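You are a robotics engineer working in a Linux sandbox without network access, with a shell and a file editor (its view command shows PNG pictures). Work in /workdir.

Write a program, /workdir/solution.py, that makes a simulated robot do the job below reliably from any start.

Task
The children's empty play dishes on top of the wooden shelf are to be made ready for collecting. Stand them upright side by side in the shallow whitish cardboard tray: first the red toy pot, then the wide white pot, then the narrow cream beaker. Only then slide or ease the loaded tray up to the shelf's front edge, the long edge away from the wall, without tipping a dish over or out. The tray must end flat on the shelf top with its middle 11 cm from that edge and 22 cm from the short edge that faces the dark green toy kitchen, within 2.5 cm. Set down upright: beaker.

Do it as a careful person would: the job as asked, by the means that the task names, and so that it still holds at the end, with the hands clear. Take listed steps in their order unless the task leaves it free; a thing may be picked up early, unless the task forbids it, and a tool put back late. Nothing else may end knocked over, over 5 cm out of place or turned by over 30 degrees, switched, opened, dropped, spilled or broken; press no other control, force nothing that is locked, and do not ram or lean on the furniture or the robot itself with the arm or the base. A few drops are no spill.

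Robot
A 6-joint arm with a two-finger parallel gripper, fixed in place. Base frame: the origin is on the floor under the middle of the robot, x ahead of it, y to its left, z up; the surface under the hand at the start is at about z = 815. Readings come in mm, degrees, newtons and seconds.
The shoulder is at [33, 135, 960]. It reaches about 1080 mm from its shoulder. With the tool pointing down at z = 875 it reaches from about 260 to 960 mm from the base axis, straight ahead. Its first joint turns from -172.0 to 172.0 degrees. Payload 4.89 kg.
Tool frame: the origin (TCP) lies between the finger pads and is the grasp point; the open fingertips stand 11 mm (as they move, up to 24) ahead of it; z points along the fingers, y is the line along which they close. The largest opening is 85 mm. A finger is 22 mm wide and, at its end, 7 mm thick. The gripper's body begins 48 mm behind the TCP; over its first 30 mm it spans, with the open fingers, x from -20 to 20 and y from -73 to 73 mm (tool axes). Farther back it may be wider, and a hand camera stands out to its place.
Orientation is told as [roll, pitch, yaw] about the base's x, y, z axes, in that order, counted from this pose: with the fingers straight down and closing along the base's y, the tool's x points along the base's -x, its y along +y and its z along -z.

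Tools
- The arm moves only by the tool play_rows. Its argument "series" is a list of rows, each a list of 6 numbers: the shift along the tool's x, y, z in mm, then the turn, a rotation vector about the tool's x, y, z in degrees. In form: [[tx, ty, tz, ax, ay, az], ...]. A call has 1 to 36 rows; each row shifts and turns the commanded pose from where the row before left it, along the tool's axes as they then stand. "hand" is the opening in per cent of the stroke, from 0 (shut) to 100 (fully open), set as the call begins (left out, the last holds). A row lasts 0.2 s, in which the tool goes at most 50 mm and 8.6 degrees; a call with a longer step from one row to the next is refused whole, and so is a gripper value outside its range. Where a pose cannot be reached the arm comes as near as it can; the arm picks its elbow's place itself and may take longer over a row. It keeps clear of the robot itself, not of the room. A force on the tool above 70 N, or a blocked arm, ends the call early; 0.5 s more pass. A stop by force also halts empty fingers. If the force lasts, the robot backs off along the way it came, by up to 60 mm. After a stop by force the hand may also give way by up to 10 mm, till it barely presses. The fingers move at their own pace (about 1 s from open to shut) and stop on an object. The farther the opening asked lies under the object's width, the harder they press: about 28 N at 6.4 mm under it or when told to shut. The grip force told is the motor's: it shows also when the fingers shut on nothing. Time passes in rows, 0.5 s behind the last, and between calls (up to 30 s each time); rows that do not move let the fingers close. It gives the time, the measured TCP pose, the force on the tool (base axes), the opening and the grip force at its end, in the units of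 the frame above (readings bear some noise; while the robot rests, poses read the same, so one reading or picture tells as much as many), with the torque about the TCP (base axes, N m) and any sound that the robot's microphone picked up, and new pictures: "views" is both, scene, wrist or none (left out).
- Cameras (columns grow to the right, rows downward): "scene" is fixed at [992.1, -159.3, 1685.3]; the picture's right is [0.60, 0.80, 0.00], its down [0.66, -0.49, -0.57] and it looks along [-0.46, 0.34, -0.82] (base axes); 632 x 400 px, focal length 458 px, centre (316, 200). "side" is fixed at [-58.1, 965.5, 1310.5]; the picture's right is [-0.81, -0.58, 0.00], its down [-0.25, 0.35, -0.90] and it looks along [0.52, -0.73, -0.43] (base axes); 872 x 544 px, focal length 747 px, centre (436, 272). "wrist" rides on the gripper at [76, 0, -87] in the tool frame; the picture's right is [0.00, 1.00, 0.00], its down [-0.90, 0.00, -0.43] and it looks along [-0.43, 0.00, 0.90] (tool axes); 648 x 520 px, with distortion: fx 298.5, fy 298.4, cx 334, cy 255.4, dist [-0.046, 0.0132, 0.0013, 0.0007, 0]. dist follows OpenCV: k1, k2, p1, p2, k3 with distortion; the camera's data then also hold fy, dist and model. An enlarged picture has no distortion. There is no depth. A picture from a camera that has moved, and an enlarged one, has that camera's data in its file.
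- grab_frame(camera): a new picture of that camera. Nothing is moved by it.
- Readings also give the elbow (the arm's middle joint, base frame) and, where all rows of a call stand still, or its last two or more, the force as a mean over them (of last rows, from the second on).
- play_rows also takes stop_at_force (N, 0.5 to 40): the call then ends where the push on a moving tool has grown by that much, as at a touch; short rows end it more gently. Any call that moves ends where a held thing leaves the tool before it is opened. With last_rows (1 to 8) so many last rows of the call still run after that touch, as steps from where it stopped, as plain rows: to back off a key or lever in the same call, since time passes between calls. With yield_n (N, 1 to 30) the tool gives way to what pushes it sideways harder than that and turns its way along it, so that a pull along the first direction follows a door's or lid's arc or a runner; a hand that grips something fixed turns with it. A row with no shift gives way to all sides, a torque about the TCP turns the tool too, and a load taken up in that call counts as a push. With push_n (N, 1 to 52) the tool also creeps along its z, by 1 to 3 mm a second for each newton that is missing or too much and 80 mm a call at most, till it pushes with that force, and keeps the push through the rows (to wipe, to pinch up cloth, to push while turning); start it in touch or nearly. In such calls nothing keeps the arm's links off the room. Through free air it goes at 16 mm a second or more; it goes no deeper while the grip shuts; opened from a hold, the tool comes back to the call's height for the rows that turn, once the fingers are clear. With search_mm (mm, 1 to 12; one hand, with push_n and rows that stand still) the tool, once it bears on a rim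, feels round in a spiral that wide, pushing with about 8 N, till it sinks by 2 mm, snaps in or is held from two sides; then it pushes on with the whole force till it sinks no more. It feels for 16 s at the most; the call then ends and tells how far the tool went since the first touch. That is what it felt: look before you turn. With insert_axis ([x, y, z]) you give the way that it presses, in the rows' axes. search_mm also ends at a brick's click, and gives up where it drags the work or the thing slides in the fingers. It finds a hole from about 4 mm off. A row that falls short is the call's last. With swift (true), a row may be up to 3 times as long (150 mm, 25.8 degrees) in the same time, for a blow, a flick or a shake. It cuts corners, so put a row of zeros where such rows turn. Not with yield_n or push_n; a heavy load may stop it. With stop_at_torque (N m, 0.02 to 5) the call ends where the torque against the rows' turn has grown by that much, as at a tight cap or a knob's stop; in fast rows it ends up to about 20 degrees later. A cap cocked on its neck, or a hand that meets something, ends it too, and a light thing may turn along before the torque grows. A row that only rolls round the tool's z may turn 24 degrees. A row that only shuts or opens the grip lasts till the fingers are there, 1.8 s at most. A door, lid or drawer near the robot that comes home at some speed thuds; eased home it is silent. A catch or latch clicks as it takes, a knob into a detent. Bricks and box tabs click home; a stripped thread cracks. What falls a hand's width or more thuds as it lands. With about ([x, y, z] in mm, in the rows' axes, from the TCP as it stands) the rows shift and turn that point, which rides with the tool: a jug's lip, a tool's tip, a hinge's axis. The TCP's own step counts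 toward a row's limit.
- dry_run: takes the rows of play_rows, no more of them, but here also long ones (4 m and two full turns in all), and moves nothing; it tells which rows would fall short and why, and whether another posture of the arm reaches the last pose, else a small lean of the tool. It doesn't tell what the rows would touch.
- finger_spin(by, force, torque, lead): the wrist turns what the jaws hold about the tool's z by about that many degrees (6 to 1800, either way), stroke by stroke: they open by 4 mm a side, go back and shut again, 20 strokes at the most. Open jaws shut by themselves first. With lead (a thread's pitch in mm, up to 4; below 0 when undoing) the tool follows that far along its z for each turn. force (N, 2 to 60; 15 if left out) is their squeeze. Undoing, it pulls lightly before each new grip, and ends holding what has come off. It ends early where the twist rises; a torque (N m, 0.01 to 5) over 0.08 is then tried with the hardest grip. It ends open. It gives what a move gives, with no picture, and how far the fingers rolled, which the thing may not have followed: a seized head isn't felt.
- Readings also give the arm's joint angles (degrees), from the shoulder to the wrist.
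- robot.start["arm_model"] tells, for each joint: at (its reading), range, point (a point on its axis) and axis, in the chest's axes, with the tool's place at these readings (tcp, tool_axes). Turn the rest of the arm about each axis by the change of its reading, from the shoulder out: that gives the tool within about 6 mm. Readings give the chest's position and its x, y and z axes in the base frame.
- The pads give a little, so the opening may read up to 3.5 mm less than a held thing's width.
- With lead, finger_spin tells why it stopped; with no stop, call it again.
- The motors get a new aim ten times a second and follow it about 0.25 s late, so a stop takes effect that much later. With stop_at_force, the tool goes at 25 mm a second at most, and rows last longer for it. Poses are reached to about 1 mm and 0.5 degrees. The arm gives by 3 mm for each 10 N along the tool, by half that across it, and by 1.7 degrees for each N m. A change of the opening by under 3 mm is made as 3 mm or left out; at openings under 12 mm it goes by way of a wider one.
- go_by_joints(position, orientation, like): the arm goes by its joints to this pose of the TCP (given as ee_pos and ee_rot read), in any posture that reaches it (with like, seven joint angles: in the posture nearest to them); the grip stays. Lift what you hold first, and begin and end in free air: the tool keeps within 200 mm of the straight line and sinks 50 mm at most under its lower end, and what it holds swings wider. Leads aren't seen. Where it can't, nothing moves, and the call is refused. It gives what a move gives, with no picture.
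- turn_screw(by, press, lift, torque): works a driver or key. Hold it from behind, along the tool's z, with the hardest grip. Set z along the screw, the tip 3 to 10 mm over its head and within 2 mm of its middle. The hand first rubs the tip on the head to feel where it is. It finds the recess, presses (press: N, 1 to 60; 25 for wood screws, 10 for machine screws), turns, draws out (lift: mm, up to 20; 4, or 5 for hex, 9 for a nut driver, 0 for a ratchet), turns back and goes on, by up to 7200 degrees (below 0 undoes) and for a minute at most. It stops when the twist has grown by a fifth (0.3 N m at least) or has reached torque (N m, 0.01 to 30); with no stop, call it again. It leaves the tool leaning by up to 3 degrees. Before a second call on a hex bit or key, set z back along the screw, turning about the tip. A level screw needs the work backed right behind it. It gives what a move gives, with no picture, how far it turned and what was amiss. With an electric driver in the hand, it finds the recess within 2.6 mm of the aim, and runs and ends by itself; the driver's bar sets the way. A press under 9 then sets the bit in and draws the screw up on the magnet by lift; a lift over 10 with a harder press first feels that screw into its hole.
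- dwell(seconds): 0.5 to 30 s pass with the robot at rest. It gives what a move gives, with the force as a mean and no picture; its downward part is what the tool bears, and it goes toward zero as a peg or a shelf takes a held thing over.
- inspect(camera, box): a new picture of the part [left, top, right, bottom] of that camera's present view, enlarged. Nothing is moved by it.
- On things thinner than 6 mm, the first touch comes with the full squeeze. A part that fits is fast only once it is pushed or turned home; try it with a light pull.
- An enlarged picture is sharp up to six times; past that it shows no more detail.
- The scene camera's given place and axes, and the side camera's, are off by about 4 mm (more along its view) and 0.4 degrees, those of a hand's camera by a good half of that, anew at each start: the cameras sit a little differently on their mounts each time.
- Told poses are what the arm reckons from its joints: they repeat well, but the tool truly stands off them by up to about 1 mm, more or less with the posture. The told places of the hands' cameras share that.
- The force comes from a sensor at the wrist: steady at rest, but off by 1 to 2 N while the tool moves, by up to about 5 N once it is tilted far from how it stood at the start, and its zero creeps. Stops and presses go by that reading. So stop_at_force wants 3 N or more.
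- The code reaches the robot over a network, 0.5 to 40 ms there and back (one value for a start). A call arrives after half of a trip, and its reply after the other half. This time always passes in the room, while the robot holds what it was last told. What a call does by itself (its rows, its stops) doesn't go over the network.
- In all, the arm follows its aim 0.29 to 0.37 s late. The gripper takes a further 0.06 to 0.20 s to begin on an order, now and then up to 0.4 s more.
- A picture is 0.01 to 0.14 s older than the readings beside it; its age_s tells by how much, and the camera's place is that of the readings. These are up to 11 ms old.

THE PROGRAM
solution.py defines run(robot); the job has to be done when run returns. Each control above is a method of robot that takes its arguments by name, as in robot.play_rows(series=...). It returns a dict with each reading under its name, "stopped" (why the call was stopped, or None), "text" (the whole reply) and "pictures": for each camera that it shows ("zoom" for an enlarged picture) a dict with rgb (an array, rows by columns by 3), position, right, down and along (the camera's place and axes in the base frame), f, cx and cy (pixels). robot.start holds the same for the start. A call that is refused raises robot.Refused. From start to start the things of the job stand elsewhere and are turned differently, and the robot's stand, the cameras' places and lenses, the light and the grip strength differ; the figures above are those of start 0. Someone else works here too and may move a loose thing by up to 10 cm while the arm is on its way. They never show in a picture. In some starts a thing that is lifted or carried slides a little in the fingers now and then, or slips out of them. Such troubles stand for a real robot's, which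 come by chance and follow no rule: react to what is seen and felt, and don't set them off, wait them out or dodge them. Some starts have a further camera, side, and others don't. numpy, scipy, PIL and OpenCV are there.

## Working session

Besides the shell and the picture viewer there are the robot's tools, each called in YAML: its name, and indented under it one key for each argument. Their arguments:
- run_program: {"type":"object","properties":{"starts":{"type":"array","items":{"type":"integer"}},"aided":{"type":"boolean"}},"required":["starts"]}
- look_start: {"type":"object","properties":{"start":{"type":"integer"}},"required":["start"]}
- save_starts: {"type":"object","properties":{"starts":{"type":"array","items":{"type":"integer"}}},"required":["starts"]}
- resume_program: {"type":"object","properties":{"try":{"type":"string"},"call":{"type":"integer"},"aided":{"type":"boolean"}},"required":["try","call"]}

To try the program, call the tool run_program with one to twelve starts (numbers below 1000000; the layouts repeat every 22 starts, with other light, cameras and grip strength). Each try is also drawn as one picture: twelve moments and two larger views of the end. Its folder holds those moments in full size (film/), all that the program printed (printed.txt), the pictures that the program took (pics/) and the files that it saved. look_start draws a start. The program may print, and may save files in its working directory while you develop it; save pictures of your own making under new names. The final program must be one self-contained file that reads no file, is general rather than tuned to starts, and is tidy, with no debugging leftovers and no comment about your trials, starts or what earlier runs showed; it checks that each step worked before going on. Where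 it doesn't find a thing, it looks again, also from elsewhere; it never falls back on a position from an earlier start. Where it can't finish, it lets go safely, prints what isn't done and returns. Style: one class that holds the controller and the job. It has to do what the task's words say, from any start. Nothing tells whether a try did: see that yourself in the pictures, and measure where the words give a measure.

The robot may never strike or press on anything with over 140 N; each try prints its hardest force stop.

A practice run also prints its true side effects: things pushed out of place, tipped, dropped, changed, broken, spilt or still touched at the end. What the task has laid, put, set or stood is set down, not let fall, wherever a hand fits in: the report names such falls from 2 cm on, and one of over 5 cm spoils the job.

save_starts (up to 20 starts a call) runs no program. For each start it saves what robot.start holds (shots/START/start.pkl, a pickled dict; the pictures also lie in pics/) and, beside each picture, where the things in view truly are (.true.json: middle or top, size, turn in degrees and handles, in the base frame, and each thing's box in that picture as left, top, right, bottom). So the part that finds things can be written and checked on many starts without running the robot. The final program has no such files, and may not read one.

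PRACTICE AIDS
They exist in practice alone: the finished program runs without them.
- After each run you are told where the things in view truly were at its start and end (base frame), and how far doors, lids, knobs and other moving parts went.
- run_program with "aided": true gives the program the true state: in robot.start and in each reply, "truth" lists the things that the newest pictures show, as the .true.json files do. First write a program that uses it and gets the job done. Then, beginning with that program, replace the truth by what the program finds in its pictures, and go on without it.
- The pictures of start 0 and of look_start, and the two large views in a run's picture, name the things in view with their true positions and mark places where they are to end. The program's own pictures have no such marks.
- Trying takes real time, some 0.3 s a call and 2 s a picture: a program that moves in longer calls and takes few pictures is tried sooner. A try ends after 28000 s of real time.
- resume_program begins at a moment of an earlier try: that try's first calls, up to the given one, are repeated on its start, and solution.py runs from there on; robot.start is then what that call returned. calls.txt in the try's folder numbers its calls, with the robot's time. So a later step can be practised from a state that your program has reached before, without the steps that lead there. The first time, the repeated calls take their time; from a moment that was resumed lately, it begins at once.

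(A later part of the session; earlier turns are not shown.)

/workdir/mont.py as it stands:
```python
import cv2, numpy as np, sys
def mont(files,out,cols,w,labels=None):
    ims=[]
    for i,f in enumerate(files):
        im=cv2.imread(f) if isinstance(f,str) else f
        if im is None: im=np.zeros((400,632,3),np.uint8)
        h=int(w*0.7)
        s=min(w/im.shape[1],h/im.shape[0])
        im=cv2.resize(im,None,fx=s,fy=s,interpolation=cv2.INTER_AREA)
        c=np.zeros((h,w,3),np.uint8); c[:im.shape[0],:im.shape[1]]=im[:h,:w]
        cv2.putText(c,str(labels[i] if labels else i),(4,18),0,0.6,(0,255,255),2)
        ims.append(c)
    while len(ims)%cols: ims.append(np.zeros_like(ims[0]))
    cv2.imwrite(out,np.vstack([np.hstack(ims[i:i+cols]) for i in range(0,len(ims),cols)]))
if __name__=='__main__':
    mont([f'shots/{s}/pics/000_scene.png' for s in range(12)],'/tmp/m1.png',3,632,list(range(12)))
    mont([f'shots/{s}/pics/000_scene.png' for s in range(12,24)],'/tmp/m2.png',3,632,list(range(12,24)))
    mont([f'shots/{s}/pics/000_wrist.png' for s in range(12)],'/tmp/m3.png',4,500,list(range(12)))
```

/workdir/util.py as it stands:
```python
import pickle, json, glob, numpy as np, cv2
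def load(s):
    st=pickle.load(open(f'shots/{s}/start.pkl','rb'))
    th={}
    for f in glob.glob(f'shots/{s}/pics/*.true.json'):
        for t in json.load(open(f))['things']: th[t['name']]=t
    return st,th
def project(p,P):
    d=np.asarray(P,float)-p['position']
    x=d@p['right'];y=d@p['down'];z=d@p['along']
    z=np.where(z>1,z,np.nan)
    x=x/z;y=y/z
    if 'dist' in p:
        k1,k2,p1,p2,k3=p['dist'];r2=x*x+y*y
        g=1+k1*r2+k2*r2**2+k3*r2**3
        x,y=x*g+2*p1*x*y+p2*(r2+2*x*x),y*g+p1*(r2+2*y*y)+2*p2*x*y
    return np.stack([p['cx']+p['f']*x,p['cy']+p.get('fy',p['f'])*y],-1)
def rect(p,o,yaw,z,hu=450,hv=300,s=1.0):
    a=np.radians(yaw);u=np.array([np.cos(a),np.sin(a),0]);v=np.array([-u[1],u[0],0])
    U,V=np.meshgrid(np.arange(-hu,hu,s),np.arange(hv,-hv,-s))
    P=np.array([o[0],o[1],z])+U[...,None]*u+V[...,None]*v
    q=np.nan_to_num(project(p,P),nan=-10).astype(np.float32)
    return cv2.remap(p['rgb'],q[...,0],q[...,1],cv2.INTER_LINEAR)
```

View /workdir/runs/003_start0/film.png

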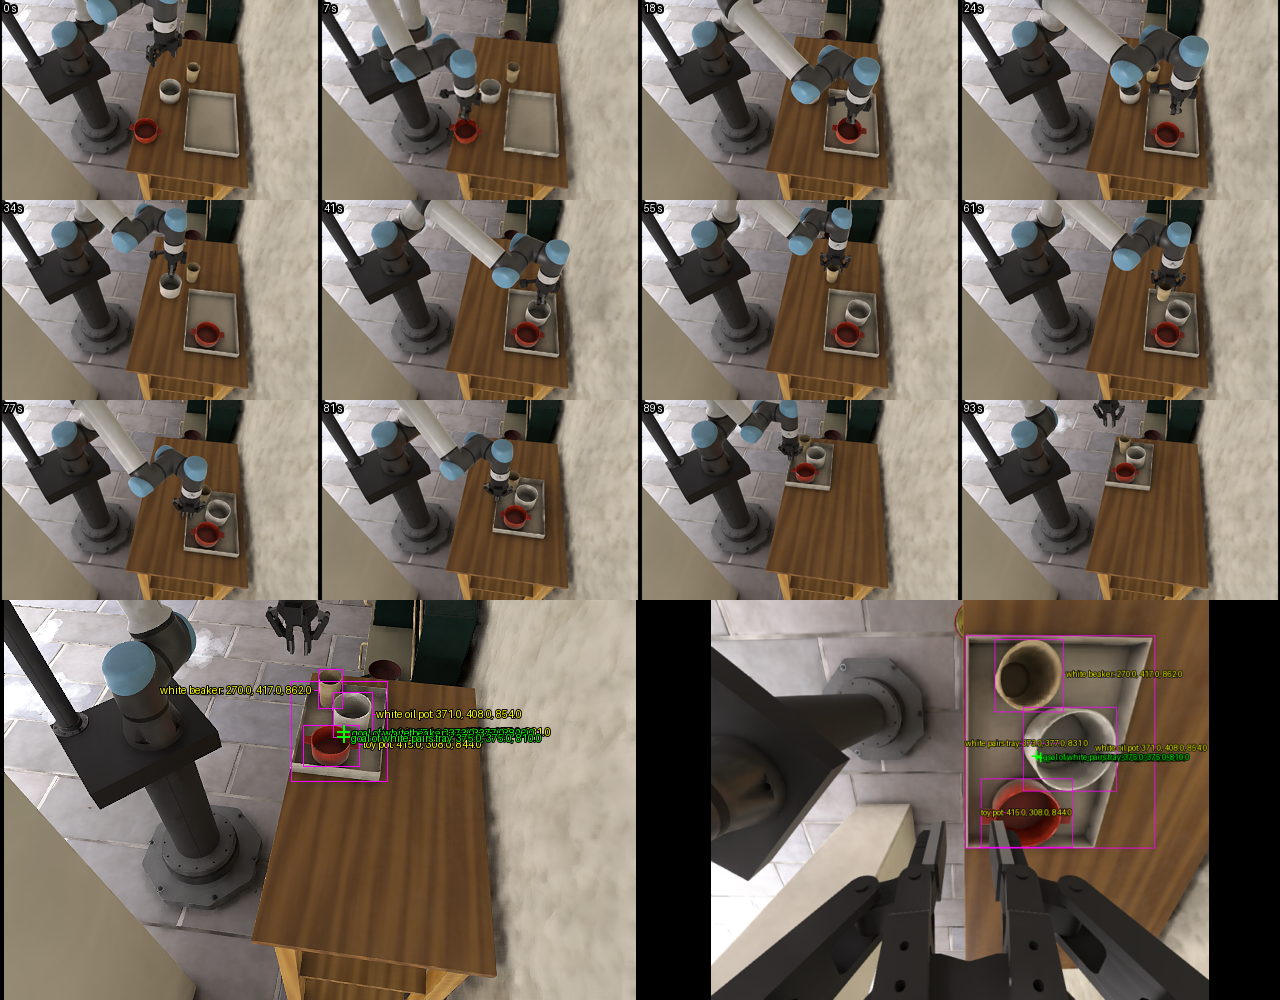

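```bash
cd /workdir; python3 -c "
from mont import mont
n=[1,2,3,5,7,10,12,15,16,18,23,25,29,30,36,39,40,42]
mont([f'runs/003_start0/pics/{i:03d}_wrist.png' for i in n[:9]],'/tmp/a.png',3,648,n[:9])
mont([f'runs/003_start0/pics/{i:03d}_wrist.png' for i in n[9:]],'/tmp/b.png',3,648,n[9:])
"; cat runs/003_start0/calls.txt | head -12 | cut -c1-200; cat runs/003_start0/pics/004_zoom.json
```

```text
1 2.2 s play_rows
2 4.4 s play_rows
3 6.2 s play_rows
4 6.2 s inspect
5 7.2 s play_rows
6 9.9 s play_rows
7 11.3 s play_rows
8 12.4 s dwell
9 14.0 s play_rows
10 15.2 s dwell
11 18.5 s play_rows
12 21.2 s play_rows
{"position": [525.6, 38.2, 1070.6], "right": [-0.6671, 0.745, -0.0016], "down": [0.6691, 0.6002, 0.4384], "along": [0.3276, 0.2914, -0.8988], "f": 625.1, "cx": 507.9, "cy": 337.9, "age_s": 0.034}
```

View /tmp/a.png

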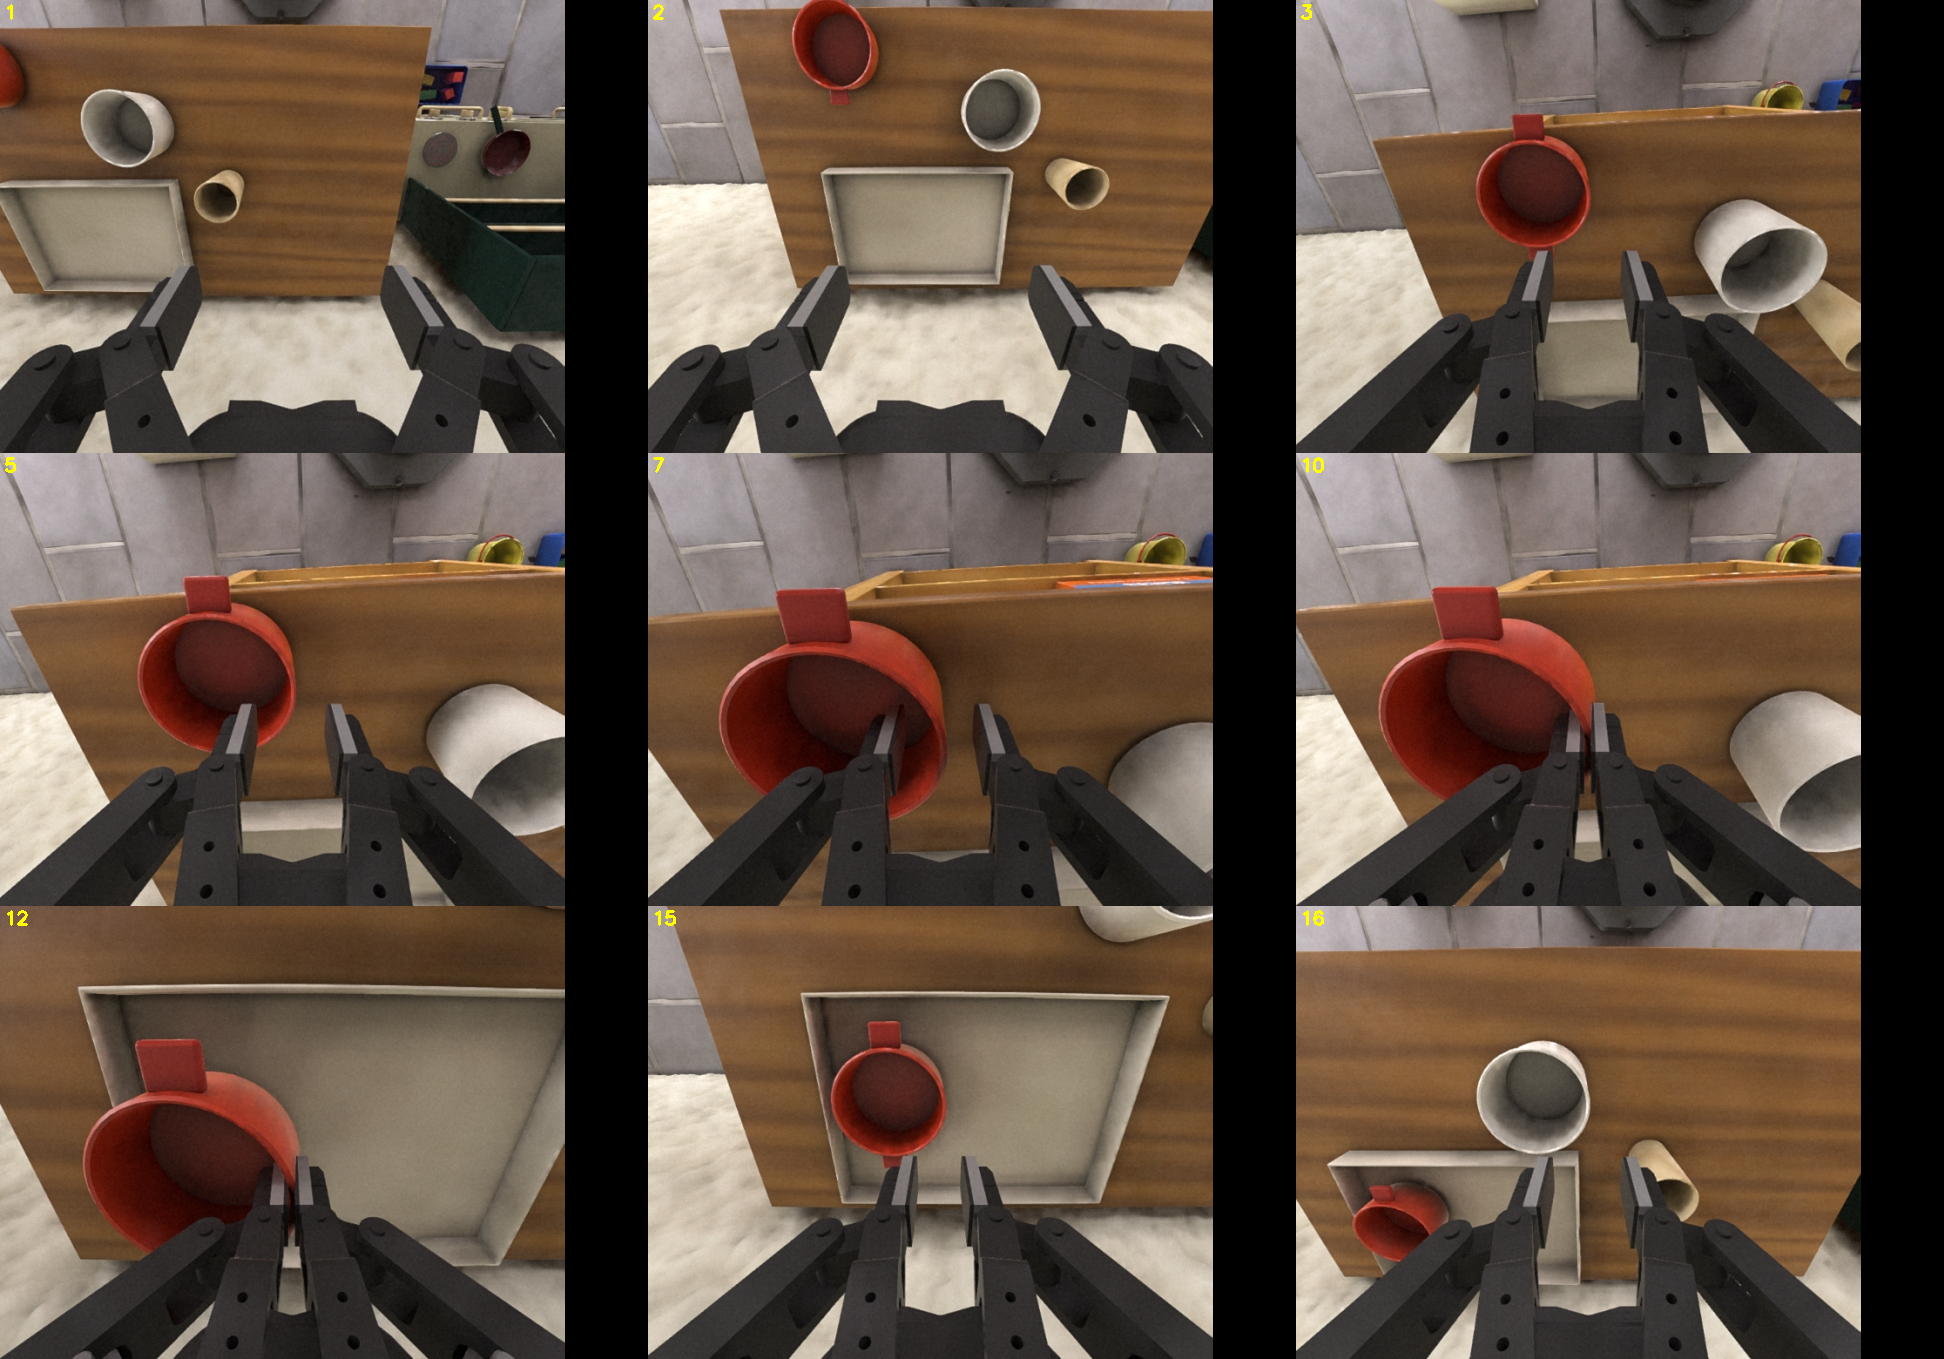

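View /tmp/b.png

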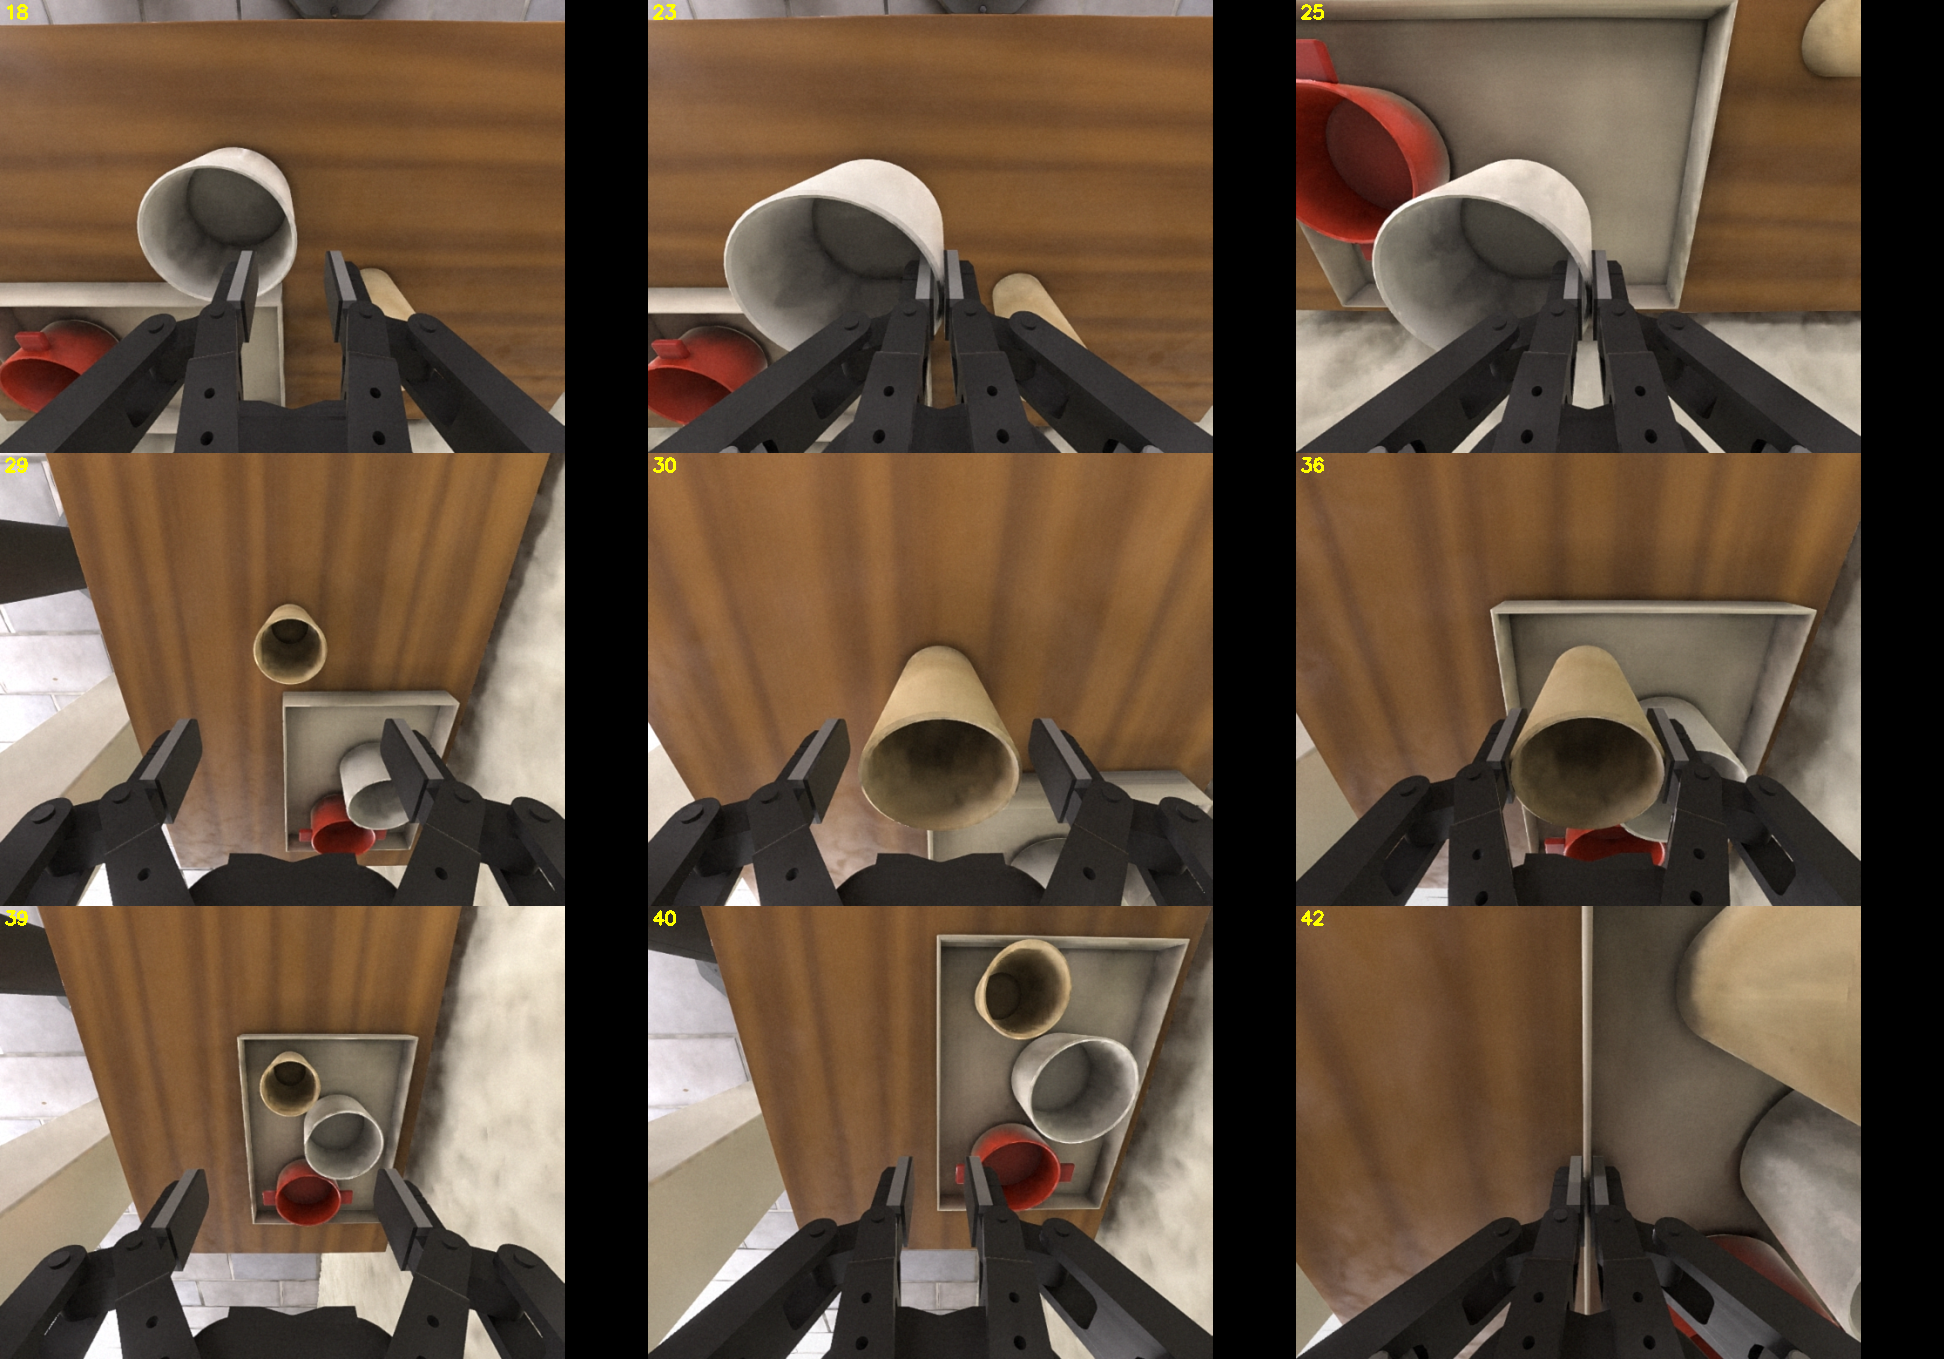

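```bash
cd /workdir; python3 - <<'E'
from util import *
for s in range(0,40,4):
    st,th=load(s); m=st['arm_model']; w=st['pictures']['wrist']
    from scipy.spatial.transform import Rotation as Rot
    R=Rot.from_euler('xyz',st['ee_rot'],degrees=True).as_matrix()@np.diag([-1.,1,-1])
    print(s,m['point'][0],m['range'][6],np.round(R.T@(w['position']-st['ee_pos']),1),np.round(R.T@w['along'],3),w['f'],w['cx'],w['cy'],w['rgb'].shape,w['dist'],st['pictures']['scene']['rgb'].shape,st['pictures']['scene']['f'],st['gripper_width'])
E
cat > solution.py <<'E'
import numpy as np, pickle
from scipy.spatial.transform import Rotation as Rot
R0=np.diag([-1.,1,-1]); Z=np.array([0,0,1.])
def ori(yaw,roll=0,pitch=0): return Rot.from_euler('z',yaw,degrees=True).as_matrix()@R0@Rot.from_euler('xy',[roll,pitch],degrees=True).as_matrix()
def dirv(a): return np.array([np.cos(np.radians(a)),np.sin(np.radians(a)),0])
def wrap(a): return (a+180)%360-180
class J:
    def __init__(s,r):
        s.r=r; s.last=r.start; s.log=[]; s.truth={}; s.note(r.start,'start')
    def note(s,x,tag=''):
        if 'ee_pos' in x: s.last=x
        ch=[]
        for t in (x.get('truth') or []):
            o=s.truth.get(t['name'])
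            if 'centre' in t and o and (np.abs(np.array(o['centre'])-t['centre']).max()>1 or o['tilt']!=t['tilt']): ch.append((t['name'],t['centre'],t['yaw'],t['tilt']))
            s.truth[t['name']]=t
        s.log.append(dict(x,tag=tag,alltruth=dict(s.truth)))
        print(len(s.log)-1,tag,*[x.get(k) for k in ('clock','ee_pos','ee_rot','force','gripper_width','stopped')],ch,[l for l in x['text'].split('\n') if 'sound' in l or 'hear' in l])
        return x
    def pose(s):
        return np.array(s.last['ee_pos']),Rot.from_euler('xyz',s.last['ee_rot'],degrees=True).as_matrix()@R0
    def move(s,p,R=None,v=40,w=8,tag='',rel=False,**k):
        p0,Ra=s.pose()
        if rel: p=p0+p
        if R is None: R=Ra
        rv=Rot.from_matrix(Ra.T@R).as_rotvec()
        n=int(np.ceil(max(np.linalg.norm(p-p0)/v,np.degrees(np.linalg.norm(rv))/w,1)))
        rows=[];Rc=Ra
        for i in range(n):
            rows.append([*(Rc.T@(p-p0)/n),*np.degrees(rv/n)]); Rc=Rc@Rot.from_rotvec(rv/n).as_matrix()
        rows=[[float(x) for x in r] for r in rows]
        while len(rows)>36:
            s.note(s.r.play_rows(series=rows[:36]),tag); rows=rows[36:]
        return s.note(s.r.play_rows(series=rows,**k),tag)
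    def hand(s,mm,tag='hand',**k):
        return s.note(s.r.play_rows(series=[[0]*6],hand=mm/85*100,**k),tag)
    def at(s,n):
        c=np.array(s.truth[n]['centre']); c[2]=815; return c
    def slot(s,a,b):
        y=s.truth['white pairs tray']['yaw']
        return s.at('white pairs tray')+a*dirv(y)+b*dirv(y+90)
    def go(s):
        T=s.truth; sh=T['pine shelf top']; o=np.array(sh['top']); 
        u=dirv(-45); v=dirv(45)
        s.move(o-200*u-80*v+360*Z,ori(45),tag='survey',views='both',hand=100)
        s.move(o+150*u-90*v+360*Z,ori(45),tag='survey',views='both')
        for name,slot,H,R,lean in (('toy pot',(80,-30),50,44,5),('white oil pot',(-22,22),70,44,2.5),('white beaker',(-102,-45),85,0,0)):
          for attempt in range(3):
            def plan():
                c=s.at(name)
                if name=='toy pot':
                    yaw=min([wrap(T[name]['yaw']),wrap(T[name]['yaw']+180)],key=lambda y:abs(wrap(y-30)))
                elif R: yaw=45
                else: yaw=-45
                return c,c+R*dirv(yaw+90),yaw
            c,g,yaw=plan()
            s.move(g+(H+130)*Z,ori(yaw,lean),tag='hover '+name,views='wrist',hand=36 if R else 100)
            c2,g2,yaw=plan()
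            s.move(g2+(H+55)*Z,ori(yaw,lean),tag='hover2 '+name,views='wrist')
            c2,g,yaw=plan()
            if np.linalg.norm(g-g2)>3: s.move(g+(H+55)*Z,ori(yaw,lean),tag='hover2 '+name,views='wrist')
            if T[name]['tilt']>15: print('TIPPED'); return
            gz=H-2 if R else H-15
            s.move(g+gz*Z,v=10,tag='down '+name,views='wrist',stop_at_force=6)
            s.hand(0 if R else 50)
            s.move(15*Z,rel=True,v=8,tag='lift '+name,views='wrist')
            s.move(28*Z,rel=True,v=10,tag='lift '+name,views='wrist')
            py=(65 if name=='toy pot' else 45) if R else -45
            lost=False
            for k in (3,2,1):
                p=s.slot(*slot)+R*dirv(py+90)+(gz+43)*Z
                p0,_=s.pose(); y0=s.last['ee_rot'][2]
                s.move(p0+(p-p0)/k,ori(y0+wrap(py-y0)/k,lean),v=20,tag='carry '+name,views='wrist')
                if s.last['gripper_width']<1.5 or (not R and s.last['gripper_width']<51.5): lost=True; break
            if not lost:
                s.move(-50*Z,rel=True,v=4,tag='set '+name,views='wrist',stop_at_force=4)
            s.hand(22 if R else 78)
            s.move(110*Z,rel=True,v=20,tag='up '+name,views='wrist')
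            q=s.slot(0,-150)+300*Z
            s.move(q,ori(45),tag='check',views='both',hand=100)
            if np.linalg.norm(s.at(name)-s.slot(*slot))<15: break
            print('RETRY')
        for attempt in range(3):
            y=T['white pairs tray']['yaw']
            s.move(s.slot(-15,-104)+200*Z,ori(y),tag='hover tray',views='wrist',hand=30)
            y=T['white pairs tray']['yaw']
            s.move(s.slot(-15,-104)+125*Z,ori(y),tag='hover2 tray',views='wrist')
            s.move(s.slot(-15,-104)+34*Z,v=15,tag='down tray',views='wrist',stop_at_force=6)
            s.hand(0)
            goal=o-170*u-120*v
            for k in (3,2,1):
                d=(goal-s.at('white pairs tray'))/k
                s.move(d,rel=True,v=12,tag='drag',views='wrist')
            s.hand(22)
            s.move(120*Z,rel=True,v=20,tag='up')
            s.move(goal-30*v+330*Z,ori(45),tag='final',views='both',hand=100)
            print('ERR',s.at('white pairs tray')-goal)
            if np.linalg.norm(s.at('white pairs tray')-goal)<10: break
def run(robot):
    j=J(robot)
    try: j.go()
    finally: pickle.dump(j.log,open('log.pkl','wb'))
E
df -h /workdir | tail -1
```

```text
0 [60.0, 0.0, 0.0] [-175.0, 175.0] [ 75.9   0.7 -87.6] [-0.432  0.002  0.902] 298.5 334.0 255.4 (520, 648, 3) [-0.046   0.0132  0.0013  0.0007  0.    ] (400, 632, 3) 458.0 85.2
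4 [60.0, 0.0, 0.0] [-175.0, 175.0] [ 74.8  -0.9 -87.5] [-0.43   0.     0.903] 298.5 334.0 255.4 (520, 648, 3) [-0.046   0.0132  0.0013  0.0007  0.    ] (400, 632, 3) 471.0 85.3
8 [60.0, 0.0, 0.0] [-175.0, 175.0] [ 75.7   1.1 -87.5] [-0.432 -0.001  0.902] 298.5 334.0 255.4 (520, 648, 3) [-0.046   0.0132  0.0013  0.0007  0.    ] (400, 632, 3) 549.5 85.1
12 [60.0, 0.0, 0.0] [-175.0, 175.0] [ 76.7   0.8 -87.8] [-0.43  -0.001  0.903] 298.5 334.0 255.4 (520, 648, 3) [-0.046   0.0132  0.0013  0.0007  0.    ] (400, 632, 3) 446.4 85.1
16 [60.0, 0.0, 0.0] [-175.0, 175.0] [ 76.5  -1.  -87.3] [-0.431  0.001  0.902] 298.5 334.0 255.4 (520, 648, 3) [-0.046   0.0132  0.0013  0.0007  0.    ] (400, 632, 3) 391.8 85.2
20 [60.0, 0.0, 0.0] [-175.0, 175.0] [ 76.1  -0.6 -87.4] [-0.429 -0.001  0.903] 298.5 334.0 255.4 (520, 648, 3) [-0.046   0.0132  0.0013  0.0007  0.    ] (400, 632, 3) 549.5 85.1
24 [60.0, 0.0, 0.0] [-175.0, 175.0] [ 75.6   1.2 -87.3] [-0.429 -0.     0.903] 298.5 334.0 255.4 (520, 648, 3) [-0.046   0.0132  0.0013  0.0007  0.    ] (400, 632, 3) 549.5 85.1
28 [60.0, 0.0, 0.0] [-175.0, 175.0] [ 75.9   1.  -87.2] [-0.43   0.     0.903] 298.5 334.0 255.4 (520, 648, 3) [-0.046   0.0132  0.0013  0.0007  0.    ] (400, 632, 3) 455.6 85.3
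32 [60.0, 0.0, 0.0] [-175.0, 175.0] [ 75.4  -0.5 -87.1] [-0.431  0.     0.902] 298.5 334.0 255.4 (520, 648, 3) [-0.046   0.0132  0.0013  0.0007  0.    ] (400, 632, 3) 410.7 85.1
36 [60.0, 0.0, 0.0] [-175.0, 175.0] [ 76.    0.7 -87.2] [-0.43  -0.     0.903] 298.5 334.0 255.4 (520, 648, 3) [-0.046   0.0132  0.0013  0.0007  0.    ] (400, 632, 3) 549.5 85.2
/dev/vda        252G  1.6G   80G   2% /
```

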